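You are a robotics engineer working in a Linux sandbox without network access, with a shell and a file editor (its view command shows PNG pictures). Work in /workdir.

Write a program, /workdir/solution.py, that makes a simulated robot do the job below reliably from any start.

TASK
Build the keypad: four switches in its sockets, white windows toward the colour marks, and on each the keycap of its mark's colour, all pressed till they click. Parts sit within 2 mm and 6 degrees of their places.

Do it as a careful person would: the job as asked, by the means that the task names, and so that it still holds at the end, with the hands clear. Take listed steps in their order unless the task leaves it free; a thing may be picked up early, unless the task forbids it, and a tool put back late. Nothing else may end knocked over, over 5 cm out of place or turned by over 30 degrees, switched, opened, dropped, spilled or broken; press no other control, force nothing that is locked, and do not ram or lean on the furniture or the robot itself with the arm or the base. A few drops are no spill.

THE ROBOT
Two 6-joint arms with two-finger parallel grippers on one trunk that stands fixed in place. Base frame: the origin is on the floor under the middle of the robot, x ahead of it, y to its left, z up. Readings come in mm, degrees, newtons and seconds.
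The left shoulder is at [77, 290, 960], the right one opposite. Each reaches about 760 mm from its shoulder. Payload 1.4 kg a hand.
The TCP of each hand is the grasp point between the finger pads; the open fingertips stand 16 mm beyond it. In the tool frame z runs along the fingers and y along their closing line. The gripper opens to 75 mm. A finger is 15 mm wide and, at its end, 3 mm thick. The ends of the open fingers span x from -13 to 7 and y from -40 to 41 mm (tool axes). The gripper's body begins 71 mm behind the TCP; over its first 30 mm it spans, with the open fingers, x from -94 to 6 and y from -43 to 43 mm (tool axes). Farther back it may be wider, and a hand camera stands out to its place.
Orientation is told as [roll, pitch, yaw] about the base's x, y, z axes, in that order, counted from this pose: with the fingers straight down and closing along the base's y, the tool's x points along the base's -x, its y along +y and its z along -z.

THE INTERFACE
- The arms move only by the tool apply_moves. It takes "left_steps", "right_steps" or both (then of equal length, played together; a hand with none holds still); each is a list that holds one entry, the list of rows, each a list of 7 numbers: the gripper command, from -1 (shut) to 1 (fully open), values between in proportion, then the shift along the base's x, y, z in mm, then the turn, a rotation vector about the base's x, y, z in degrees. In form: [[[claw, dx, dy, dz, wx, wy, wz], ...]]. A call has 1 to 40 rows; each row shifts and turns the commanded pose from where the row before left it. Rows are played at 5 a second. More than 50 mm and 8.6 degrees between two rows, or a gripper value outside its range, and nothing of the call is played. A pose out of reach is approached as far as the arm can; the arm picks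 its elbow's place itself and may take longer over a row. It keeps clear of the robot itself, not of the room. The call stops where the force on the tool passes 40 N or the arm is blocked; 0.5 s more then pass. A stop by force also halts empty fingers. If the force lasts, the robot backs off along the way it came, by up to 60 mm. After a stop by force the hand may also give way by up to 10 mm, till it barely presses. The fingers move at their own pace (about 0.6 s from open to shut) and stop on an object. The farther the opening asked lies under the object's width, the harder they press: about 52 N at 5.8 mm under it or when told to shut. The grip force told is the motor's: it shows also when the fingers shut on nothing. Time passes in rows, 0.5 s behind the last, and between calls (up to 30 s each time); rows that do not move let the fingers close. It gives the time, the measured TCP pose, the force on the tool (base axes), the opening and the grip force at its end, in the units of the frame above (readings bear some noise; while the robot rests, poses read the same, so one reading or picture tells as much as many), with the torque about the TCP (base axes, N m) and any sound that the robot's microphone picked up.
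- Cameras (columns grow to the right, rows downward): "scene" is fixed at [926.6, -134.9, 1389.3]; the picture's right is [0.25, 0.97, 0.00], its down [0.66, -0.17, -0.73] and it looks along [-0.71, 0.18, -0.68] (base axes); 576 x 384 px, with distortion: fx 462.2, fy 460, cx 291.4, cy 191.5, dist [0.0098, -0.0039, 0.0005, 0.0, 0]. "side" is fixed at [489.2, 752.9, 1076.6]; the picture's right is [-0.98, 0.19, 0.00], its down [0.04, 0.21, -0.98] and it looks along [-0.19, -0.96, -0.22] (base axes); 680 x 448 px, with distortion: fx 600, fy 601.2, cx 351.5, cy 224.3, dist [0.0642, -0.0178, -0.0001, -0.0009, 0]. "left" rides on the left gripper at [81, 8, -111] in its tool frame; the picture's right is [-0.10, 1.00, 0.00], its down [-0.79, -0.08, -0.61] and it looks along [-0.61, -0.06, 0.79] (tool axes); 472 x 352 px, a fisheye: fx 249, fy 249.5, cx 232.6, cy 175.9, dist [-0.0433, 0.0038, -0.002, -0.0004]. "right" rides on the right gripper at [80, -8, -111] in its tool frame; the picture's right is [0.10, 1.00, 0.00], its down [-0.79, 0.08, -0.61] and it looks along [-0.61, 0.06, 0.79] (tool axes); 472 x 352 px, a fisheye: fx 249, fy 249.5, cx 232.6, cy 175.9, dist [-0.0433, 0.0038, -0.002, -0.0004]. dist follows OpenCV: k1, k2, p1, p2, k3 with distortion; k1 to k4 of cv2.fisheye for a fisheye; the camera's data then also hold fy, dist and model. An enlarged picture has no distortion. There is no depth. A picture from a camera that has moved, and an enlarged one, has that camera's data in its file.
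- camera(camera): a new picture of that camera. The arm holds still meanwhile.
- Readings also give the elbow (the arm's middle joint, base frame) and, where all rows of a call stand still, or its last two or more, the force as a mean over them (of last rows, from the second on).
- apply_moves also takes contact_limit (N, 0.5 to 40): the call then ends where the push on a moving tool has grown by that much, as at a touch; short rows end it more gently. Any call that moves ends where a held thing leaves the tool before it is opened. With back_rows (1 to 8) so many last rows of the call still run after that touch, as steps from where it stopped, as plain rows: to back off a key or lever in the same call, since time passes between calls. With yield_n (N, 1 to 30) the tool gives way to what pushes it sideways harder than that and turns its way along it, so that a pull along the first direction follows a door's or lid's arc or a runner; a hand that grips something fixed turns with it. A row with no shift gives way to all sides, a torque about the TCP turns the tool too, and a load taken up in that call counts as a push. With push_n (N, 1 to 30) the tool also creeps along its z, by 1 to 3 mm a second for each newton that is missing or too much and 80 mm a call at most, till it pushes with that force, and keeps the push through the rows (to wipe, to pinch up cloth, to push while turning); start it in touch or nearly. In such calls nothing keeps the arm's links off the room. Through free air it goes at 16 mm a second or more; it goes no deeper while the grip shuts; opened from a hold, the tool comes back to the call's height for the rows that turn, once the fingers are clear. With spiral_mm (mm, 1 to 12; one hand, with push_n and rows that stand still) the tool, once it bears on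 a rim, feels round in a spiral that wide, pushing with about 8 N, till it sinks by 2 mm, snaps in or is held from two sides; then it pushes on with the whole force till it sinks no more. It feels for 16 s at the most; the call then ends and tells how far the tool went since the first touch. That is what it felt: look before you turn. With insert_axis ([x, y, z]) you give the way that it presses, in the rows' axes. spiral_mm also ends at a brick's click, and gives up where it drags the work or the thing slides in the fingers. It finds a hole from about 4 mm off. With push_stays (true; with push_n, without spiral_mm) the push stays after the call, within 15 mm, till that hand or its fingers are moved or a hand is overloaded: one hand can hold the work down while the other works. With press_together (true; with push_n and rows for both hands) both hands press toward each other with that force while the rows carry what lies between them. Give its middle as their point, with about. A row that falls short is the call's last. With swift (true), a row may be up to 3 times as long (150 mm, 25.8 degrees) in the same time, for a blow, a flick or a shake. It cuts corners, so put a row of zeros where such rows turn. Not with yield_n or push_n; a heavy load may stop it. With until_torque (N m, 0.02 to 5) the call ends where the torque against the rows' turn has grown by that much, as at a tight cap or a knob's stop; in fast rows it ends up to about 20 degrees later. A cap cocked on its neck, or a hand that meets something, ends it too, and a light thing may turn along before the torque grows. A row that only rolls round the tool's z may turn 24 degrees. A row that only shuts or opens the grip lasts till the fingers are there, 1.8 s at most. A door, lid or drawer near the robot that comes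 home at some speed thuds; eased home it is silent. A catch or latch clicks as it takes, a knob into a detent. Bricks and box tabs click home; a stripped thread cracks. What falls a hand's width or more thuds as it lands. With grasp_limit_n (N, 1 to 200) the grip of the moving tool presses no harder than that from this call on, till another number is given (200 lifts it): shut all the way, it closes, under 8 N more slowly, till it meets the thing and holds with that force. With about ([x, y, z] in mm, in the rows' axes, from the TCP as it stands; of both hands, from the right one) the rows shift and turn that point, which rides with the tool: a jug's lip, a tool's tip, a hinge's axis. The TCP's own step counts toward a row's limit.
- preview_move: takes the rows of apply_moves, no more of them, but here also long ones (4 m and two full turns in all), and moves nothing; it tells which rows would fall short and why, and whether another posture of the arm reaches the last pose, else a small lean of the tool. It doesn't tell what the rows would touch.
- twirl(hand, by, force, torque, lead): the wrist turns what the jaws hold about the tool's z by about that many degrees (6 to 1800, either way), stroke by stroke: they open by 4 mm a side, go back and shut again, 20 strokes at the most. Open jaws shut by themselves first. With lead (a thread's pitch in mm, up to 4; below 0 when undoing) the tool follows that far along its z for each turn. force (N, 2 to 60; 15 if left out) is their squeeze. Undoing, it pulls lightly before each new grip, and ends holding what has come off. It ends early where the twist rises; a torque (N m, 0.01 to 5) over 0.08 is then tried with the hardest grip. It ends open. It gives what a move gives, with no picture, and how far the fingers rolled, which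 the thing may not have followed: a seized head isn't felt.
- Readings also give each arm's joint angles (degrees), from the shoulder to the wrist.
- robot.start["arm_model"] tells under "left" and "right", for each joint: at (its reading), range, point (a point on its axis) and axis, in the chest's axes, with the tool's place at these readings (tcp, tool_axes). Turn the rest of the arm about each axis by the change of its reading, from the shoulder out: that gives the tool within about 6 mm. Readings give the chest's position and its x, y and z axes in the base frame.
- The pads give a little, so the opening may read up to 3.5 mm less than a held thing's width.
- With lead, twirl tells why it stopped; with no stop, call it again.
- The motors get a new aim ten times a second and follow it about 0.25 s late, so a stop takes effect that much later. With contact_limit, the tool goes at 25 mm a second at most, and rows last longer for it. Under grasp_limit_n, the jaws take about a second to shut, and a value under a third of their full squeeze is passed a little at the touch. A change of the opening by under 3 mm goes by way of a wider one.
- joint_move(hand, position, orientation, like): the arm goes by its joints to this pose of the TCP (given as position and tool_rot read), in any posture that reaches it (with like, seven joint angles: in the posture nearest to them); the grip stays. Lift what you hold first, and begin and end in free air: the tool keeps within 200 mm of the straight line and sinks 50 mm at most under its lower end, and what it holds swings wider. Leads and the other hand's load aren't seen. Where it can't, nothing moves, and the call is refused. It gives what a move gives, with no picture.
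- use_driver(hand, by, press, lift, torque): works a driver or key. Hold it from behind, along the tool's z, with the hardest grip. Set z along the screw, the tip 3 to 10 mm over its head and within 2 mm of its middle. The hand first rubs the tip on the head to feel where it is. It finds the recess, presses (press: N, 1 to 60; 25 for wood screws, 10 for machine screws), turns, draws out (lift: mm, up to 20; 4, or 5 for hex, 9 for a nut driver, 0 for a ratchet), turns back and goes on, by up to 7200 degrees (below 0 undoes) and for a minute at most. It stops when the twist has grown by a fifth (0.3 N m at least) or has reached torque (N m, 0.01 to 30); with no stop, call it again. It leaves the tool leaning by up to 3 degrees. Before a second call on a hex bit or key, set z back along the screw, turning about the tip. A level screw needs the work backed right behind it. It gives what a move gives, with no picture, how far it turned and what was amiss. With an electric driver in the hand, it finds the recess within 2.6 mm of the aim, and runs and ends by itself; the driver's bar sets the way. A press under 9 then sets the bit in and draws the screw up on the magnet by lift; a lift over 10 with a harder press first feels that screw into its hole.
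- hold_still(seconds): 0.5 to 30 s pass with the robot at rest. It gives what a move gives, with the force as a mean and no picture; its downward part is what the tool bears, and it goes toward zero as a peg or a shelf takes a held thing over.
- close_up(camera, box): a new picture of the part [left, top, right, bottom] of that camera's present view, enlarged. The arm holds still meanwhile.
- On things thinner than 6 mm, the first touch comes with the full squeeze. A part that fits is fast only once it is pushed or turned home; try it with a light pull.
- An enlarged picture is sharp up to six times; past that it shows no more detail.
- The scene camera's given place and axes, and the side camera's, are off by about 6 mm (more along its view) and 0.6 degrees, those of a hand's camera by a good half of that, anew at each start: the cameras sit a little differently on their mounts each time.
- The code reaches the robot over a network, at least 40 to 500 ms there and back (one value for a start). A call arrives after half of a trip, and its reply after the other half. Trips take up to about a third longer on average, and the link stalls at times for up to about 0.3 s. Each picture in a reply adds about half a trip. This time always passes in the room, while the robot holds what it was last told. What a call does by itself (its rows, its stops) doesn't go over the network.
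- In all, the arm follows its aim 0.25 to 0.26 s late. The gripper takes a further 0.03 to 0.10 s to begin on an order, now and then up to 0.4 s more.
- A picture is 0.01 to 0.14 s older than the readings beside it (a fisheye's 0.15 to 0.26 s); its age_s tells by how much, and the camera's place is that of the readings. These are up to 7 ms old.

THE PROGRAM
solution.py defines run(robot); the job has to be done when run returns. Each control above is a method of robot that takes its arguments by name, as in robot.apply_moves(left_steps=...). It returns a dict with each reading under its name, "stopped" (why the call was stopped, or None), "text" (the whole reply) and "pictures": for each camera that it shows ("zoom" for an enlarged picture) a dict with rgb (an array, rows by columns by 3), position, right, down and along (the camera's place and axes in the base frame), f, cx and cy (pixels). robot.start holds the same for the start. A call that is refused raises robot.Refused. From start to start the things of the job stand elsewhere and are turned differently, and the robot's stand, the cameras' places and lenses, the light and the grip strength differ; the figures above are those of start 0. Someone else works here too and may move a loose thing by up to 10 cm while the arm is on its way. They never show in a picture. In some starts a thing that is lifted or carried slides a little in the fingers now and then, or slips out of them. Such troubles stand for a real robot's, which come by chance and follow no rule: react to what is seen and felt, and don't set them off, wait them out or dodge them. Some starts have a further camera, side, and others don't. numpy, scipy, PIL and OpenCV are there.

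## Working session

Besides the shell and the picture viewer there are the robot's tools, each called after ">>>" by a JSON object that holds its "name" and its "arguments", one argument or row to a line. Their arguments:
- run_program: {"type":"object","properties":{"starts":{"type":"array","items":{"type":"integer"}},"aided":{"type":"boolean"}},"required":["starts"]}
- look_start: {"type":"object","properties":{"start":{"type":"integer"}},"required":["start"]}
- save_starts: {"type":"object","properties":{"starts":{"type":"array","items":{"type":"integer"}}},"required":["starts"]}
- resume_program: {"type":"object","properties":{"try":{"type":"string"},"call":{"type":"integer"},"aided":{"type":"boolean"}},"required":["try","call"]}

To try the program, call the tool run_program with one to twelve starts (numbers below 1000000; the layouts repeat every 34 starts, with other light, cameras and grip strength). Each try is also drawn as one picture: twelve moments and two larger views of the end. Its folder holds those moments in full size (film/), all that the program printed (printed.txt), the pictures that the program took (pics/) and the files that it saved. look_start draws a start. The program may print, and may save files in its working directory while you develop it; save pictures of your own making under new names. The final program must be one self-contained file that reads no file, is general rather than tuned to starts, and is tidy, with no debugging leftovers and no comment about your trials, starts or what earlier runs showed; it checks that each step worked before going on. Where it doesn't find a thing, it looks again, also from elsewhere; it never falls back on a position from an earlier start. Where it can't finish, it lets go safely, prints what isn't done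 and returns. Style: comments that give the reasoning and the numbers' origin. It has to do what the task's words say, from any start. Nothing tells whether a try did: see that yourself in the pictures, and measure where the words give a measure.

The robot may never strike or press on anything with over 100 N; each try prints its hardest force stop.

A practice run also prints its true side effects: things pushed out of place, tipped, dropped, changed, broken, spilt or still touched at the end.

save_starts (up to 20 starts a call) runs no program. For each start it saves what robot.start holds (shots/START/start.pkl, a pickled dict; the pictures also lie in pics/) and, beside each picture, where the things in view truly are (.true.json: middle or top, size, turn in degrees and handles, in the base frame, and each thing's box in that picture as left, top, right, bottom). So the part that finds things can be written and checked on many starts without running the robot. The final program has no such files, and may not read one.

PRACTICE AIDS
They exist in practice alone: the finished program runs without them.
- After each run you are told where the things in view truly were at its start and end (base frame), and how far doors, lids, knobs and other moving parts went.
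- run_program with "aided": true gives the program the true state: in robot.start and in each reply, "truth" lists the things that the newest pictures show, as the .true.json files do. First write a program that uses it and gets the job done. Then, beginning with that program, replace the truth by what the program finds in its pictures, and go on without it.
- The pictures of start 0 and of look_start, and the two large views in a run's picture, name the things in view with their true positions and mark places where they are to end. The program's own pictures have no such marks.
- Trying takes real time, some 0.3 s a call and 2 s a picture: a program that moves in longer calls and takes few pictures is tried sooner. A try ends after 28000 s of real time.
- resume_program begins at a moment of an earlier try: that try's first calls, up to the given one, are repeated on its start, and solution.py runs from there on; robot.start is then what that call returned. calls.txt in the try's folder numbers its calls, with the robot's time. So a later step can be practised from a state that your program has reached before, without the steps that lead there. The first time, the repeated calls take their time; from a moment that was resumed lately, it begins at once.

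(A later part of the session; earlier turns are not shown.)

```bash
cd /workdir/src; cat 4_arm.py
```

```text
# ------------------------------------------------------------------------------------- arms

class Kinematics:
    """One arm's six joints, from robot.start["arm_model"]."""

    # From the same model: where the wrist's two last axes cross in the hand's frame, the links
    # from the base axis outward, and the elbow's reading when the arm is straight.
    WRIST = np.array([44.2, 0, 182.2])
    SHOULDER_OUT, UPPER_ARM, FOREARM, WRIST_LINK, STRAIGHT = 20, 263.9, 252.2, 74, 13.74

    def __init__(self, start, name):
        model, chest = start["arm_model"][name], np.array(start["chest position"])
        moving = [0, 1, 3, 4, 5, 6]  # the third reading belongs to no joint
        self.side = 1 if name == "left" else -1
        self.rest, self.limits = np.array(model["at"])[moving], np.array(model["range"])[moving]
        self.points, self.axes = np.array(model["point"])[moving] + chest, np.array(model["axis"])[moving]
        self.foot = np.r_[self.points[0, :2], self.points[1, 2]]
        tool = shift(*(model["tcp"] + chest))
        tool[:3, :3] = Rotation.from_matrix(np.transpose(model["tool_axes"])).as_matrix()
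        self.rest_pose = tool @ inv(TOOL_IN_HAND)

    def chain(self, angles):
        """The joints' axes, points on them, and the hand's pose at these joint angles."""
        pose, axes, points = np.eye(4), [], []
        for axis, point, angle in zip(self.axes, self.points, angles - self.rest):
            axes.append(pose[:3, :3] @ axis)
            points.append(apply(pose, [point])[0])
            pose = pose @ shift(*point) @ turn(*axis * angle) @ shift(*-point)
        return np.array(axes), np.array(points), pose @ self.rest_pose

    def angles(self, poses):
        """Joint angles, elbow up, for a pose or a stack of poses; the arm is straight for those too far."""
        x, y, z = np.moveaxis(poses[..., :3, :3] @ self.WRIST + place(poses) - self.foot, -1, 0)
        azimuth = np.arctan2(y, x)
        cos, sin = np.cos(azimuth)[..., None], np.sin(azimuth)[..., None]
        out = cos * poses[..., 0, :3] + sin * poses[..., 1, :3]
        across = cos * poses[..., 1, :3] - sin * poses[..., 0, :3]
        up = poses[..., 2, :3]
        lean, sway = np.arctan2(-out[..., 2], up[..., 2]), np.arcsin(np.clip(-across[..., 2], -1, 1))
        roll = np.arctan2(np.cos(sway) * across[..., 0] + np.sin(sway) * (np.cos(lean) * up[..., 0] - np.sin(lean) * out[..., 0]),
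                          np.cos(lean) * out[..., 0] + np.sin(lean) * up[..., 0])
        radius = np.hypot(x, y) - self.SHOULDER_OUT - self.WRIST_LINK * np.sin(lean)
        height = z + self.WRIST_LINK * np.cos(lean)
        a, b, span = self.UPPER_ARM, self.FOREARM, np.hypot(radius, height)
        bend = np.arccos(np.clip((span ** 2 - a * a - b * b) / (2 * a * b), -1, 1))
        shoulder = np.degrees(np.arctan2(radius, height) - np.arctan2(b * np.sin(bend), a + b * np.cos(bend)))
        elbow = np.degrees(bend) + self.STRAIGHT
        return np.stack([-self.side * np.degrees(azimuth), shoulder, elbow, 180 - np.degrees(lean) - shoulder - elbow,
                         90 + self.side * np.degrees(sway), self.side * np.degrees(roll)], -1)

    def margin(self, poses, offsets=0):
        """Degrees left to the nearest joint limit, where the joints read too low by these offsets.

        A straight elbow counts as a limit, with 3 mm of reach to the degree: so far the wrist
        moves when the hand is turned by a degree about its fingertips.
        """
        angles = self.angles(poses)
        reach = (self.UPPER_ARM + self.FOREARM) * (1 - np.cos(np.radians(angles[..., 2] - self.STRAIGHT) / 2))
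        room = np.minimum(angles - offsets - self.limits[:, 0], self.limits[:, 1] - angles + offsets).min(-1)
        return np.minimum(room, reach / 3)

    def error_slopes(self, pose):
        """How the hand's true pose (a step for nudge) changes with each term of Calibration."""
        axes, points, _ = self.chain(self.angles(pose))
        # Rough masses (kg) with their places, each borne by the joints up to the given one.
        masses = [(1.2, points[1:3].mean(0), 1), (0.9, points[2:4].mean(0), 2), (0.4, points[4], 3),
                  (0.9, apply(pose, [[35, 0, 116]])[0], 5)]
        torques = np.array([sum(axes[j] @ np.cross(at - points[j], [0, 0, -9.81e-3 * kg])
                                for kg, at, last in masses if j <= last) for j in range(6)])

        def about(axes, points):
            return np.c_[np.radians(np.cross(axes, place(pose) - points)), axes]

        joints = about(axes, points)
        return np.vstack([joints, (joints * torques[:, None])[1:5], about(np.eye(3)[:2], points[0]),
                          np.eye(3, 6), np.kron(np.eye(2), pose[:3, :3].T)]).T


class Calibration:
    """A Kalman filter for how far the hands truly lie from their readings, fed by views of the case.

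    Each arm has 21 terms: 6 joint offsets, 4 joints' sag (degrees per N m), its base's tilt (2) and
    shift (3), and a shift and turn of the hand (6). The last 4 terms are the case's x, y, z and heading.
    Means and spreads were fitted to views of the case from many postures.
    """

    MEAN = [0] * 6 + [0.01, 0.14, 0.38, 0.65] + [0, -0.66, 0, 0, -2.5] + [0] * 6
    SPREAD = [0.7, 0.7, 0.7, 2, 1.2, 2.5] + [0.08, 0.12, 0.25, 0.3] + [0.6, 0.6, 5, 2.5, 2] + [0.5] * 3 + [0.35] * 3
    NOISE = [0.8, 0.8, 0.6, 0.25, 0.25, 0.2]  # what these terms leave unexplained in one view
    TERMS = {"left": slice(0, 21), "right": slice(21, 42)}
    FIRST_HEIGHT = 750  # a work bench's usual height; the first views of the case put it right

    def __init__(self):
        self.state = np.r_[self.MEAN, self.MEAN, 0, 0, self.FIRST_HEIGHT + CASE_HEIGHT, 0]
        self.spread = np.diag(np.r_[self.SPREAD, self.SPREAD, 500, 500, 15, 180] ** 2)

    @property
    def table(self):
        return self.state[-2] - CASE_HEIGHT

    def error(self, arm, reading):
        return arm.joints.error_slopes(reading) @ self.state[self.TERMS[arm.name]]

    def loosen_case(self, millimetres):
        """The case may have slid or turned on the table."""
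        self.spread[[-4, -3, -1], [-4, -3, -1]] += millimetres ** 2

    def learn(self, arm, seen):
        """Take in a Fit of the case, made with the hand's pose as believed so far."""
        case = shift(*self.state[-4:-1]) @ turn(z=self.state[-1])
        surprise = gap(case, seen.pose)
        surprise[3:] = *gap(turn(z=heading(seen.pose)), seen.pose)[3:5], (heading(seen.pose) - self.state[-1] + 180) % 360 - 180
        hand = arm.joints.error_slopes(arm.reading)
        lever = np.radians(np.cross(hand[3:].T, place(seen.pose) - place(arm.pose))).T
        slopes = np.zeros((6, len(self.state)))
        slopes[:, self.TERMS[arm.name]] = -np.vstack([hand[:3] + lever, hand[3:]])
        slopes[[0, 1, 2, 5], [-4, -3, -2, -1]] = 1
        noise = np.diag(np.square(self.NOISE)) + seen.spread
        if surprise @ inv(slopes @ self.spread @ slopes.T + noise) @ surprise > 30:  # far beyond chance for 6 numbers
            self.loosen_case(100)
        gain = self.spread @ slopes.T @ inv(slopes @ self.spread @ slopes.T + noise)
        self.state += gain @ surprise
        self.spread -= gain @ slopes @ self.spread


class Arm:
    """Moves one hand and takes its pictures. `reading` is the hand's pose as read, `pose` as believed."""

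    # The hand's lowest corners at any pitch: fingertips, gripper body and camera.
    CORNERS = np.array([(x, side * y, z) for x, y, z in ((-5, 9, 0), (6, 9, 0), (94, 43, 87), (-100, 25, 116))
                        for side in (1, -1)])
    CRUISE = 50  # over the table: clears the finished keypad (34 mm) with a switch hanging from the fingers
    GRIP = 40    # newtons: firm against slipping, since the pads bear on little more than a switch's flange
    # By preview_move, the beam that bears the arms bars the hand's corners below this z from about this x on.
    BEAM_X, BEAM_Z = 180, 880

    def __init__(self, robot, name, calibration, sounds):
        self.robot, self.name, self.calibration, self.sounds = robot, name, calibration, sounds
        self.joints = Kinematics(robot.start, name)
        self.lens = robot.start["pictures"][name]
        self.tint = TABLE_TINT
        self.claw = 1.0
        self.mishaps = []      # poses at which something went wrong, each with a cost for going there again
        self.mount_share = 0   # how well the fingertips were made out when the mount was measured
        self.take(robot.start)
        camera = shift(*self.lens["position"])
        camera[:3, :3] = Rotation.from_matrix(np.transpose([self.lens[key] for key in ("right", "down", "along")])).as_matrix()
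        self.mount = inv(self.reading) @ camera

    def listen(self, reply):
        """A latch snaps as it takes, and pops as it lets go."""
        self.sounds.update(word for word in ("snap", "pop") if word in str(reply.get("heard")))
        return reply

    def take(self, reply):
        self.reply = self.listen(reply)
        self.opening = reply[self.name + "_opening"]
        self.force = np.array(reply[self.name + "_ft_force"])
        self.reading = shift(*reply[self.name + "_position"])
        self.reading[:3, :3] = Rotation.from_euler("xyz", reply[self.name + "_tool_rot"], degrees=True).as_matrix()
        self.reading = self.reading @ shift(z=-16)

    @property
    def pose(self):
        return nudge(self.reading, self.calibration.error(self, self.reading))

    def reading_for(self, pose):
        reading = pose
        for _ in range(3):
            reading = nudge(pose, -self.calibration.error(self, reading))
        return reading

    def play(self, readings, stride=30, rest=1, **options):
        """Run through poses, given as readings and counted from the present one."""
        rows, tool = [], self.reading @ TOOL_IN_HAND
        for reading in readings:
            step = gap(tool, reading @ TOOL_IN_HAND)
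            count = int(np.ceil(max(norm(step[:3]) / stride, norm(step[3:]) / 8, 1)))
            rows += [[self.claw, *map(float, step / count)]] * count
            tool = reading @ TOOL_IN_HAND
        rows += [[self.claw, 0, 0, 0, 0, 0, 0]] * rest
        for first in range(0, len(rows), 40):
            self.take(self.robot.apply_moves(**{self.name + "_steps": [rows[first:first + 40]]}, **options))
            if self.reply["stopped"]:
                raise Setback(f"the {self.name} arm stopped: {self.reply['stopped']}")

    def set_opening(self, millimetres):
        self.claw = min(1.0, millimetres / 37.5 - 1)
        self.play([], rest=3 if millimetres else 6, grasp_limit_n=self.GRIP)

    def holds(self, kind):
        return kind.width - 4 < self.opening < kind.width + 1  # the pads give by up to 3.5 mm

    def stroke(self, pose, stride=3):
        """A short, slow, straight move, and time to come to rest for a picture.

        The joints stick and slip: a stroke ends about 0.5 mm off by chance, and trimming
        that by tiny steps makes it worse. So corrections are only made along with a stroke.
        """
        goal = self.reading_for(pose)
        self.play([goal], stride, rest=3)
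        if "out of reach" in self.reply["text"] and norm(place(goal) - place(self.reading)) > 4:
            self.mishaps.append((pose, 10))
            raise Setback(f"the {self.name} arm does not reach where it was sent")

    def rise(self, millimetres, stride=6, rest=1):
        """Shift the aim straight up or down. In touch, each mm of it presses with about 1 N."""
        self.play([shift(z=millimetres) @ self.reading], stride, rest)

    def travel(self, pose):
        """Go up, across and down. The hand turns as its joints do, so the wrist never winds the wrong way."""
        floor = self.calibration.table + self.CRUISE
        ends = np.array([self.reading_for(shift(z=max(0, floor - self.lowest(end))) @ end) for end in (self.pose, pose)])
        first, last = self.joints.angles(ends)
        path = []
        for angles in np.linspace(first, last, int(abs(last - first).max() / 6) + 3)[1:-1]:
            while self.lowest(self.joints.chain(angles)[2]) < self.lowest(ends).min() - 2:
                angles += [0, -0.3, 0, 0.3 * (angles[3] < 85), 0, 0]  # raise the shoulder, keep the hand's lean
            path.append(self.joints.chain(angles)[2])
        # A straight line stays over the table, where a part that slips out can be had again.
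        straight = np.array(path)
        place(straight)[:] = np.linspace(*place(ends), len(path) + 2)[1:-1]
        if self.joints.margin(straight).min() > 0 and self.lowest(straight).min() > self.lowest(ends).min() - 5:
            path = list(straight)
        self.play([ends[0], *path, ends[1]], stride=20)
        self.stroke(pose, stride=6)

    def park(self):
        self.travel(shift(290, 320 * self.joints.side, self.calibration.table + 210))

    def lowest(self, poses):
        return apply(poses, self.CORNERS)[..., 2].min(-1)

    def margin(self, poses):
        return self.joints.margin(poses, self.calibration.state[Calibration.TERMS[self.name]][:6])

    def strain(self, poses):
        """A cost that grows near the joints' limits, and is infinite past them or at the robot's own stand."""
        x, _, z = np.moveaxis(apply(poses, self.CORNERS[4:]), -1, 0)
        margin, room = self.margin(poses), (x - self.BEAM_X + np.clip(z - self.BEAM_Z, 0, 15)).min(-1)
        costs = np.maximum(0, 12 - margin) / 4 + np.maximum(0, 25 - room) / 5
        for pose, cost in self.mishaps:  # what has failed before is rather tried another way
            alike = (poses[:, :3, :3] * pose[:3, :3]).sum((1, 2)) > 1 + 2 * np.cos(np.radians(13))
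            costs += cost * (alike & (norm(place(poses)[:, :2] - place(pose)[:2], axis=1) < 15))
        return np.where((margin > 3) & (room > 0), costs, np.inf)

    def viewpoint(self, target, distance, swing=0):
        """The easiest pose with the target in full view, from about that far and from that far round; or None."""
        bearing = np.degrees(np.arctan2(*(target - self.joints.foot)[1::-1]))
        choices = np.array(list(product(range(-90, 91, 15), range(-5, 41, 5), (1, 1.15, 1.3, 1.6, 2))))
        sight = np.array([0.34, 0, -0.94])  # 20 degrees off the fingers' line; they hide what lies past 32
        poses = np.array([shift(*target) @ turn(z=bearing + yaw) @ turn(y=-pitch)
                          @ shift(*-place(self.mount) - sight * distance * far) for yaw, pitch, far in choices])
        yaw, pitch, far = choices.T
        costs = self.strain(poses) + ((yaw - swing) / 30) ** 2 + ((pitch - 5) / 20) ** 2 + 6 * (far - 1)
        costs[self.lowest(poses) < self.calibration.table + self.CRUISE - 5] = np.inf
        return poses[costs.argmin()] if np.isfinite(costs.min()) else None

    def look(self, points):
        """An enlarged picture that takes in these points, as far as the camera sees them."""
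        lens, pose = self.lens, self.pose
        local = apply(inv(pose @ self.mount), points)
        matrix = np.array([[lens["f"], 0, lens["cx"]], [0, lens["fy"], lens["cy"]], [0, 0, 1]])
        rays = local[None, :, :2] / np.maximum(local[:, 2:], 1)
        pixels = cv2.fisheye.distortPoints(rays, matrix, np.array(lens["dist"], float))[0]
        size = np.array(lens["rgb"].shape[1::-1])
        low, high = np.clip(pixels.min(0), 0, size), np.clip(pixels.max(0), 0, size)
        half = np.clip((high - low).max() / 2, size[0] / 12, size[1] / 2)  # past six times nothing is gained
        middle = np.clip((low + high) / 2, half, size - half)
        box = [int(round(edge)) for edge in (*(middle - half), *(middle + half))]
        data = self.listen(self.robot.close_up(camera=self.name, box=box))["pictures"]["zoom"]
        return Picture(data, pose @ self.mount, placed(finger_shape(self.opening), pose), self.tint)

    def find_fingertips(self):
        """Measure where the camera truly sits on the hand, by the open fingertips before the table."""
        fingers, pose = finger_shape(self.opening), self.pose
        half = self.opening / 2 + 11
        picture = self.look(apply(pose, [[-6, -half, -6], [-6, half, -6], [-6, 0, 22]]))
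        picture.fingers = []
        sight = place(pose) - place(picture.pose)  # the mount is least sure along this line
        starts = picture.slide(fingers, [shift(*sight * share) @ pose for share in np.linspace(-0.06, 0.06, 7)], 7)
        seen = max((picture.fit(fingers, pose, [5, 5, 5, 0.3, 0.3, 0.3], start=start) for _, start in starts[:4]),
                   key=lambda fit: fit.share)
        if seen.share > max(0.7, self.mount_share):
            self.mount, self.mount_share = inv(seen.pose) @ picture.pose, seen.share
```

```bash
cd /workdir/src; cat 7_job.py
```

```text
# -------------------------------------------------------------------------------------- job

def box_round(point, half, height=0):
    return point + np.array(list(product((-half, half), (-half, half), (-height, height))))


class Job:
    # Middles of wide views, each about 340 mm across, that together cover the arms' reach.
    VIEWS = ((430, 150), (280, 170), (590, 170), (430, -90), (280, -90), (590, -90))
    MORE_VIEWS = ((500, 320), (350, 330), (360, 40), (520, 20), (660, 40), (500, -220), (330, -220))
    SETBACKS = 20  # with no part seated between them: past that, trying on is unlikely to help

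    def __init__(self, robot):
        self.troubles = (Setback, robot.Refused)
        self.calibration = Calibration()
        self.sounds = set()
        self.left, self.right = self.arms = [Arm(robot, name, self.calibration, self.sounds) for name in ("left", "right")]
        self.bench = Bench(self.calibration)
        self.out = list(self.arms)  # the arms that are not parked
        self.case_lost, self.checked = True, False
        self.lost_at = None    # where a part was last seen that has gone missing
        self.vain_searches = 0
        self.step = None       # the step under way
        self.hold = None       # its part's pose in the hand's frame, while it is held
        self.standing = False  # whether that part has been let go in its place, but is not yet known to be home

    def use(self, arm):
        for other in self.out:
            if other is not arm:
                other.park()
        self.out = [arm]
        return arm

    def wanted(self):
        """The kinds of part still to be seated, each with its socket's place along the row."""
        done = [(part.kind, part.pose[0, 3]) for part in self.bench.seated]
        pairs = [(SWITCH, x) for x in KEY_X] + [(CAPS[hue], x) for hue, x in zip(self.bench.marks or HUES, KEY_X)]
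        return [pair for pair in pairs if pair not in done]

    # ---- finding things

    def wide_views(self, first=None):
        """Wide pictures of the table, each with its arm; later rounds look from other sides."""
        self.bench.fresh[:] = False
        for swing, middles in ((0, self.VIEWS), (45, self.MORE_VIEWS + self.VIEWS), (-45, self.VIEWS)):
            for x, y in ([] if first is None else [first]) + list(middles):
                target = np.array([x, y, self.calibration.table])
                arm = self.left if y > 30 else self.right
                pose = arm.viewpoint(target, 300, swing)
                if pose is not None:
                    self.use(arm).travel(pose)
                    arm.set_opening(75)
                    yield arm, arm.look(box_round(target, 150))

    def see_case(self, arm, reach, seat=None):
        """Measure the case afresh, where it lies within reach of its known place; a reach of 0 follows it closely."""
        bench, solids = self.bench, self.bench.keypad()
        if seat is None:
            frame = apply(bench.case, ring(44 + reach / 2, 20 + reach / 2, 0))
        else:  # the key with its neighbours' marks, and what is above it
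            frame = np.vstack([np.clip(ring(28, 20, 0, x=seat[0, 3], y=2), -44, 44), [seat[0, 3], SOCKET_Y, 22]])
            frame = np.vstack([apply(bench.case, frame), apply(arm.pose, ring(10, 10, 6))])
        picture = arm.look(frame)
        others = [pair for part in bench.loose if bench.on_case(place(part.pose)) for pair in placed(part.kind.solids, part.pose)]
        if self.hold is not None:
            others += placed(self.step.part.kind.solids, arm.pose @ self.hold)
        if reach:
            start = picture.slide(solids[1:], [bench.case], reach, others)[0][1]
            seen = picture.fit(solids, bench.case, [10, 10, 10, 3, 3, 8], others, start, reaches=(16, 12, 8, 6, 4, 3, 2, 2))
        else:
            seen = picture.fit(solids, bench.case, [2, 2, 1, 0.4, 0.4, 1], others, reaches=(16, 10, 6, 4, 3, 2, 2))
            if seen.share < 0.65:
                return self.see_case(arm, 10, seat)
        self.case_lost = seen.share < 0.6
        if self.case_lost:
            raise Setback("the case is not where it was")
        bench.case = seen.pose
        return picture, seen

    def calibrate(self, arm, seen):
        """Learn from a view of the case. That shifts the hand's believed pose, and the case's with it."""
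        relative = inv(arm.pose) @ seen.pose
        self.calibration.learn(arm, seen)
        self.bench.case = arm.pose @ relative

    def find_case(self):
        bench = self.bench
        for arm, picture in self.wide_views(None if bench.marks is None else place(bench.case)[:2]):
            guess = bench.spot_case(picture)
            if guess is None:
                continue
            patches = np.array([apply(guess, ring(3, 2, 0, x=x, y=MARK_Y)) for x in KEY_X])
            features = colour_features(picture.sample(picture.project(patches)).mean(1))
            marks = [min(HUES, key=lambda hue: mismatch(feature, hue)) for feature in features]
            if len(set(marks)) < 4 or marks != (bench.marks or marks):
                continue
            bench.case, bench.case_solids = guess, case_shape(marks)
            try:
                seen = self.see_case(arm, 8)[1]
            except Setback:
                continue
            self.calibration.loosen_case(100)
            self.calibrate(arm, seen)
            bench.marks = marks
            bench.footholds += list(apply(bench.case, ring(45, 20, 0))[:, :2])
            return
        raise Setback("the case is nowhere to be seen")

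    def prepare(self, arm):
        """Get to know an arm: where its camera sits, and how it errs in several postures over the case."""
        for swing in (0, 50, -50):
            pose = arm.viewpoint(place(self.bench.case), 190, swing)
            if pose is not None:
                self.use(arm).travel(pose)
                arm.set_opening(50)
                if arm.mount_share < 0.9:
                    arm.find_fingertips()
                picture, seen = self.see_case(arm, 25)
                arm.tint = picture.tint
                self.calibrate(arm, seen)
        if not arm.mount_share:
            raise Setback(f"the {arm.name} camera does not make out its fingertips")

    def examine(self, kind, pose):
        """Go and look closely at something that may be a part. Returns its pose, or None."""
        for arm in sorted(self.arms, key=lambda arm: norm(place(pose) - arm.joints.foot)):
            view = arm.viewpoint(place(pose), 190)
            if view is not None:
                self.use(arm).travel(view)
                arm.set_opening(75)
                pose, merit = self.bench.identify(arm.look(box_round(place(pose), 30, 6)), kind, place(pose)[:2], 20)
                return pose if merit > (LIKELY if self.vain_searches else (LIKELY + SURE) / 2) else None
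        return None

    def survey(self):
        """Look over the table till all parts that are still wanted have been found."""
        bench = self.bench
        kinds = [kind for kind, _ in self.wanted()]

        def missing():
            return [kind for kind in dict.fromkeys(kinds) if kinds.count(kind) > sum(part.kind is kind for part in bench.loose)]

        def new(kind, spot):
            return kind in missing() and all(norm(place(part.pose)[:2] - spot) > 12 for part in bench.loose)

        def add(kind, pose):
            if new(kind, place(pose)[:2]):
                bench.loose.append(Part(kind, pose))
                bench.footholds.append(place(pose)[:2])

        if not missing() or self.vain_searches > 2:
            return
        doubtful = []
        for count, (arm, picture) in enumerate(self.wide_views(self.lost_at), 1):
            for kind in missing():
                for spot in bench.spot_parts(picture, kind):
                    if new(kind, spot) and norm(spot - place(picture.pose)[:2]) < 350:
                        close = arm.look(box_round(np.r_[spot, self.calibration.table + 8], 22))
                        pose, merit = bench.identify(close, kind, spot, 8)
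                        if merit > SURE:
                            add(kind, pose)
                        elif merit > LIKELY:
                            doubtful.append((merit, kind, pose))
            bench.chart(picture)
            # What is doubtful waits till other views have had their chance to settle it.
            doubtful.sort(key=lambda entry: entry[0])
            while doubtful and count >= 3:
                _, kind, pose = doubtful.pop()
                spot = place(pose)[:2]
                if new(kind, spot) and all(norm(decoy - spot) > 15 for decoy in bench.decoys):
                    pose = self.examine(kind, pose)
                    if pose is None:
                        bench.decoys.append(spot)
                    else:
                        add(kind, pose)
            if not missing():
                return
        bench.decoys.clear()
        self.vain_searches += 1
        print("Not found:", ", ".join(kind.name for kind in missing()))

    def see_part(self, arm, part, reach, turned=False):
        """Measure a loose part afresh. If it is not there, it is struck from the list."""
        bench, kind = self.bench, part.kind
        picture = arm.look(box_round(place(part.pose), 10 + reach, 6))
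        others = bench.scene(part)
        lean = 0.6 if tilt(part.pose) < 5 else 3
        expected = part.pose if lean > 1 else shift(*place(part.pose)) @ turn(z=heading(part.pose))
        # Where a lying switch has its window often can't be seen, and does not matter till it is upright.
        guesses = [expected @ turn(z=side) for side in (kind.sides if turned and tilt(expected) < 50 else (0,))]
        starts = [picture.slide(kind.solids, guesses, reach, others)[0][1]] + [expected] * (not turned)
        seen = max((picture.fit(kind.solids, shift(*place(expected) - place(start)) @ start,
                                [reach, reach, 1 + reach / 5, lean, lean, 4], others, start) for start in starts),
                   key=lambda fit: fit.share)
        # Between the fingers it is in shadow, but can't have gone far; from higher up more is asked.
        if seen.share > (0.45 if reach < 5 else 0.7):
            part.pose = seen.pose
            return
        pose, merit = bench.identify(picture, kind, place(part.pose)[:2], reach, part)
        if merit > LIKELY or seen.share > 0.6:
            part.pose = pose if merit > LIKELY else seen.pose
            return
        bench.loose.remove(part)
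        self.lost_at = place(part.pose)[:2]
        bench.decoys.append(self.lost_at)
        raise Setback(f"the {kind.name} is not where it was")

    def see_held(self, picture, others=(), fresh=False):
        """Measure the held part's pose in the hand, and tell whether it was made out."""
        arm, solids = self.step.arm, self.step.part.kind.solids
        expected = arm.pose @ self.hold

        def shifted(guess, slack):
            return picture.fit(solids, guess, [2, 2, 0.5] + [slack] * 3, others, axes=picture.pose)

        # The fingers hide too much of it to tell its distance well, so that is kept unless it has slid.
        seen = picture.fit(solids, expected, [0.7, 0.7, 0.15, 1, 1, 1], others, axes=picture.pose)
        if fresh or seen.share < 0.6 or norm(place(seen.pose) - place(expected)) > 0.8:
            fits = [shifted(seen.pose, 1.5), shifted(picture.slide(solids, [expected], 6, others)[0][1], 1.5)]
            seen = max(fits + [seen] * (not fresh), key=lambda fit: fit.share)
        if seen.share < 0.55:
            swings = [arm.pose @ turn(y=angle) @ self.hold for angle in (-8, 8, -16, 16, -25, 25, -35, 35)]
            turned = max((shifted(guess, 4) for _, guess in picture.slide(solids, swings, 6, others)[:4]), key=lambda fit: fit.share)
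            seen = turned if turned.share > seen.share + 0.1 else seen
        if seen.share > 0.45:
            self.hold = inv(arm.pose) @ seen.pose
        return seen.share > 0.45

    # ---- handling parts

    def close_in(self, arm, kind, locate):
        """Bring the open fingers down round a part and shut them. locate() measures afresh where the hand is to be."""
        arm.stroke(shift(z=14) @ locate())
        miss = gap(arm.pose, locate(4))
        for _ in range(4):
            arm.stroke(nudge(arm.pose, miss * [0.6, 0.6, 1, 0.6, 0.6, 0.6]))
            miss = gap(arm.pose, locate(3))
            if norm(miss[:2]) < 1.8 and abs(miss[2]) < 1.2:
                break
            arm.rise(12)
            miss[2] = 0.6 * miss[2] - 12
        else:
            raise Setback(f"the fingers do not get round the {kind.name}")
        arm.set_opening(0)
        if not arm.holds(kind):
            raise Setback(f"the fingers shut to {arm.opening:.1f} mm on the {kind.name}")

    def pick(self):
        arm, part, kind, grasp = self.use(self.step.arm), self.step.part, self.step.part.kind, self.step.grasp

        def locate(reach=14):
            before = part.pose
            self.see_part(arm, part, reach, turned=reach > 5)
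            change = gap(before, part.pose)
            if norm(change[:2]) > 15 or norm(change[3:]) > 12:
                raise Setback(f"the {kind.name} lies otherwise than it did")
            return part.pose @ grasp

        arm.travel(shift(z=HOVER) @ part.pose @ grasp)
        arm.set_opening(kind.width + SLACK)
        self.close_in(arm, kind, locate)
        # The pads have squared the part and brought it midway between them.
        hold = inv(arm.pose) @ part.pose
        hold[1, 3] = 0
        closing = hold[:3, abs(hold[1, :3]).argmax()]
        self.hold = nudge(hold, np.r_[0, 0, 0, np.degrees(np.cross(closing, [0, np.sign(closing[1]), 0]))])
        self.bench.loose.remove(part)
        self.sounds.clear()
        arm.rise(HOVER, rest=2)
        self.see_held(arm.look(box_round(place(arm.pose @ self.hold), 13, 6)), self.bench.scene(), fresh=True)

    def let_go(self, pose):
        """Leave the held part where it stands, at this pose, and lift the fingers clear of it."""
        arm, part = self.step.arm, self.step.part
        arm.set_opening(part.kind.width + SLACK - 3)
        part.pose, self.hold = pose, None
        self.bench.loose.append(part)
        arm.rise(HOVER, rest=2)

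    def put_down(self, target):
        arm, part = self.step.arm, self.step.part
        arm.travel(shift(z=HOVER) @ target @ inv(self.hold))
        picture = arm.look(np.vstack([box_round(place(target), 28), box_round(place(arm.pose), 10)]))
        self.see_held(picture)
        picture.fingers += placed(part.kind.solids, arm.pose @ self.hold)
        bare, visible = self.bench.chart(picture)
        near = norm(self.bench.grid - place(target)[:2], axis=-1) < 16
        if (near & visible & ~bare).sum() > 0.25 * near.sum():
            self.bench.bare[near], self.bench.clutter[near] = False, True
            raise Setback(f"something lies where the {part.kind.name} was to be put down")
        arm.stroke(shift(z=6) @ target @ inv(self.hold))
        # The table has taken the part when the hand no longer follows its aim; friction alone makes 2 mm of lag.
        lags = [place(arm.pose)[2]]
        while lags[-1] < min(lags) + 3 and len(lags) < 12:
            arm.rise(-2)
            lags.append(place(arm.pose)[2] + 2 * len(lags))
        arm.rise(2)  # a switch stands on little, and tips if it is let go under load
        self.let_go(shift(*place(arm.pose @ self.hold)[:2] - place(target)[:2]) @ target)
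        self.see_part(arm, part, 14)

    def insert(self):
        """Lower the held part into its place and let go of it there."""
        arm, kind, seat, bench = self.step.arm, self.step.part.kind, self.step.seat, self.bench
        rim = kind.rim - kind.seat

        def measure(reach, hemmed_in=False):
            picture, seen = self.see_case(arm, reach, seat)
            if not self.see_held(picture, placed(bench.keypad(), bench.case)) and not hemmed_in:
                raise Setback(f"the {kind.name} is not made out between the fingers")
            miss = gap(arm.pose @ self.hold, bench.case @ seat)
            if reach:
                self.calibrate(arm, seen)
            return miss

        def check_hold():
            # Fingertips that reach over 4 mm below a switch's flange meet the case before it has entered.
            hand = seat @ inv(self.hold)
            if (arm.lowest(hand) < -4 or not PITCHES[0] - 4 < pitch_of(hand) < PITCHES[1] + 4
                    or arm.margin(np.array([bench.case, shift(z=26) @ bench.case]) @ hand).min() < 0.1):
                raise Setback(f"the {kind.name} has shifted in the fingers too far to be seated")

        def lower(miss, height, gain):
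            check_hold()
            step = miss * [gain, gain, 1, 0.7, 0.7, 0.7] + [0, 0, height, 0, 0, 0]
            arm.stroke(nudge(arm.pose @ self.hold, step) @ inv(self.hold))

        check_hold()
        arm.travel(bench.case @ shift(z=26) @ seat @ inv(self.hold))
        miss = measure(12)
        for _ in range(3):  # a large error is put right while still well above
            lower(miss, 17, 1)
            miss = measure(0)
            if norm(miss[:2]) < 2 and norm(miss[3:]) < 2:
                break
            arm.rise(9)
            miss[2] -= 9
        # Each stroke's miss is part chance, so only a share of it is made up in the next. The last
        # look is from 9.5 mm, just clear of the case for a switch's post and of its neighbours for a cap.
        lower(miss, 9.5, 0.6)
        miss = measure(0, hemmed_in=True)
        along = arm.pose[:3, 0] * [1, 1, 0]  # the camera judges distance least well, so later tries probe along it
        for probe in (0, 0, 0, 1, -1.5, 2, -2):
            lower(miss * [0.5, 0.5, 1, 1, 1, 1] + np.r_[probe * along, 0, 0, 0], -1, 1)
            if "snap" in self.sounds:
                break
            miss = measure(0, hemmed_in=True)
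            entered = -miss[2] < rim - 1.3 and norm(miss[:2]) < 2.5
            grounded = arm.lowest(inv(bench.case) @ arm.pose) < 2.2 and norm(miss[:2]) < 1  # it will drop in
            if entered or grounded:
                break
            arm.rise(11 - miss[2])
            miss[2] -= 10
        else:
            raise Setback(f"the {kind.name} does not go in")
        arm.rise(2)  # let go under load, a cap is flicked round on its stem
        self.standing = True
        self.let_go(bench.case @ seat)

    def over_key(self, hands, costs=0):
        """Of these hand poses, given in the case's frame, go over the one that is easiest for either arm."""
        poses = self.bench.case @ hands
        costs = np.array([costs + effort(arm, poses, self.bench) + 3 * (arm not in self.out)
                          + np.array([norm(gap(arm.pose, pose)[3:]) for pose in poses]) / 60 for arm in self.arms])
        if not np.isfinite(costs.min()):
            raise Setback("neither arm reaches the key")
        arm, hand = np.unravel_index(costs.argmin(), costs.shape)
        self.use(self.arms[arm]).travel(shift(z=HOVER - 8) @ poses[hand])
        return self.arms[arm], hands[hand]

    def straighten(self, kind, seat):
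        """Turn a cap straight on its stem, by shutting the fingers on it square with the case."""
        grasps = seat @ grasps_for(Part(kind, seat))
        arm, hand = self.over_key(grasps[abs(grasps[:, 1, 1]) > 0.9])

        def locate(reach=10):
            self.see_case(arm, reach if reach > 5 else 0, seat)
            return self.bench.case @ hand

        arm.set_opening(kind.width + SLACK)
        self.close_in(arm, kind, locate)
        arm.set_opening(kind.width + SLACK - 3)
        arm.rise(HOVER)
        self.sounds.add("pop")  # heard or not, that may have loosened it or a neighbour

    def inspect(self, part, seat, latched):
        """Bring a hand over a part in its seat, and see that it stands there and is straight.

        Returns the arm, the pose in which it can press the part, and how high that stands.
        """
        bench, kind = self.bench, part.kind
        hands = np.array([shift(*place(seat)) @ turn(z=yaw) @ fingertip(pitch, kind.points[:, 2].max(), 1)
                          for yaw in range(0, 360, 15) for pitch in range(0, PITCHES[1], 5)])
        for last in (False, False, True):
            # The wrist is so soft that the hand pushes along the line from it to the fingertips. That is
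            # plumb at 12 degrees of pitch; at 40 the case or the fingers slide away.
            arm, hand = self.over_key(hands, ((pitch_of(hands) - 12) / 10) ** 2)
            arm.set_opening(45)
            picture, _ = self.see_case(arm, 10, seat)
            home, others = bench.case @ seat, bench.scene(part)
            seen = picture.fit(kind.solids, shift(z=0.5) @ home, [0.7, 0.7, 2, 2, 2, 3], others, reaches=(12, 8, 6, 4, 3, 2, 2))
            error = gap(home, seen.pose)
            if seen.share > 0.55:
                there = norm(error[:2]) < 2 and norm(error[3:5]) < 7 and error[2] < kind.rim - kind.seat - 0.8
            else:  # a latched part must not be pulled at for a poor picture: the keypad would come up with it
                there = latched and picture.slide(kind.solids, [home], 1, others)[0][0] > 0
            if not there:
                (bench.seated if part in bench.seated else bench.loose).remove(part)
                bench.loose.append(Part(kind, seen.pose))
                self.standing = False
                self.see_part(arm, bench.loose[-1], 14)
                raise Setback(f"the {kind.name} is not in its place")
            if kind is SWITCH or seen.share < 0.55 or abs(error[5]) < 3.5 or last:  # the task allows 6 degrees
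                return arm, hand, error[2]
            self.straighten(kind, seat)

    def push(self, arm, hand, newtons, till_click):
        """Press down with the shut fingertips, and come up again."""
        arm.set_opening(0)
        arm.stroke(self.bench.case @ shift(z=4) @ hand)
        start, idle, sunk, step = place(arm.pose), arm.force[2], 0, 3
        while (arm.force[2] - idle < newtons and sunk < 8 + 1.3 * newtons and not (till_click and "snap" in self.sounds)
               and norm((place(arm.pose) - start)[:2]) < 3.5):  # fingers that skate would slip off the part
            before = arm.force[2]
            arm.rise(-step, stride=3)
            sunk += step
            if arm.force[2] - before > 6:  # a stiff posture: keep short of the 40 N at which the arm stops
                step = 1
        arm.rise(sunk + HOVER - 12)
        self.calibration.loosen_case(1)

    def press(self):
        """Press the part that has been let go in its place till it clicks."""
        part, seat = self.step.part, self.step.seat
        arm, hand, height = self.inspect(part, seat, "snap" in self.sounds)
        for newtons in (22, 28, 32):  # a latch takes under 10 N, the joints' friction up to 15 N more
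            if "snap" not in self.sounds:
                self.push(arm, hand, newtons, till_click=True)
            if "snap" not in self.sounds:
                arm, hand, height = self.inspect(part, seat, False)
        self.standing = False
        # Unlatched, a part stands 1.3 mm high; so one that a firm press has left flush is home, heard or not.
        if "snap" not in self.sounds and height > 0.6:
            raise Setback(f"the {part.kind.name} does not latch")
        self.bench.loose.remove(part)
        self.bench.seated.append(Part(part.kind, seat))

    def clear_hands(self):
        """After a setback: put down what is held, but never lift a part that has latched."""
        if self.hold is None:
            for arm in self.out:
                if 2 < arm.opening and arm.claw < -0.9:
                    arm.set_opening(arm.opening + SLACK)
            return
        arm, part = self.step.arm, self.step.part
        arm.set_opening(0)
        if not arm.holds(part.kind):
            self.hold, self.lost_at = None, place(arm.pose)[:2]
        elif "snap" in self.sounds and self.step.seat is not None:
            self.standing = True
            self.let_go(self.bench.case @ self.step.seat)
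        else:
            self.put_down(resting_place(self.step, self.hold, self.bench))

    # ---- the whole job

    def next_step(self):
        """The easiest step for any part whose turn it is: all switches come before the caps."""
        wanted = self.wanted()
        wanted = [pair for pair in wanted if pair[0] is SWITCH] or wanted
        steps = [plan(part, [x for kind, x in wanted if kind is part.kind], self.arms, self.bench)
                 for part in self.bench.loose if any(kind is part.kind for kind, _ in wanted)]
        steps = [step for step in steps if step]
        if not steps:
            self.bench.loose.clear()  # so that they are looked for anew
            raise Setback("no part that is wanted lies within reach")
        return min(steps, key=lambda step: step.cost)

    def check(self):
        """Seating a cap can twist its neighbour off the latch, and that one stays down.

        So each key is looked at and pressed once more, till a round passes in which no latch is heard.
        """
        caps = sorted((part for part in self.bench.seated if part.kind is not SWITCH), key=lambda cap: cap.pose[0, 3])
        for _ in range(4):
            self.sounds.clear()
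            for cap in caps:
                arm, hand, _ = self.inspect(cap, cap.pose, True)
                self.push(arm, hand, 25, till_click=False)
            if not self.sounds:
                self.checked = True
                return

    def build(self):
        if self.case_lost:
            self.find_case()
        for arm in sorted(self.arms, key=lambda arm: arm not in self.out):
            if not arm.mount_share:
                self.prepare(arm)
        if self.standing:
            self.press()
        while self.wanted():
            self.survey()
            self.step = self.next_step()
            try:
                self.pick()
                if self.step.seat is None:
                    self.put_down(self.step.target)
                else:
                    self.insert()
                    self.press()
            except Setback:
                self.step.arm.mishaps.append((self.step.arm.pose, 1))
                raise
        self.check()

    def attempt(self, *actions):
        try:
            for action in actions:
                action()
            return True
        except self.troubles as trouble:
            print("Setback:", trouble)
            return False

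    def work(self):
        setbacks, best = 0, 0
        while setbacks < self.SETBACKS and not self.attempt(self.clear_hands, self.build):
            setbacks = 1 + setbacks * (len(self.bench.seated) <= best)
            best = max(best, len(self.bench.seated))
        any(self.attempt(self.clear_hands) for _ in range(4))
        for arm in self.out:
            self.attempt(arm.park)
        if self.wanted():
            print("Not seated:", ", ".join(kind.name for kind, _ in self.wanted()))
        elif not self.checked:
            print("All parts are in place, but not all keycaps are known to be latched and straight.")
        else:
            print("All four switches and keycaps are home.")


def run(robot):
    Job(robot).work()
```

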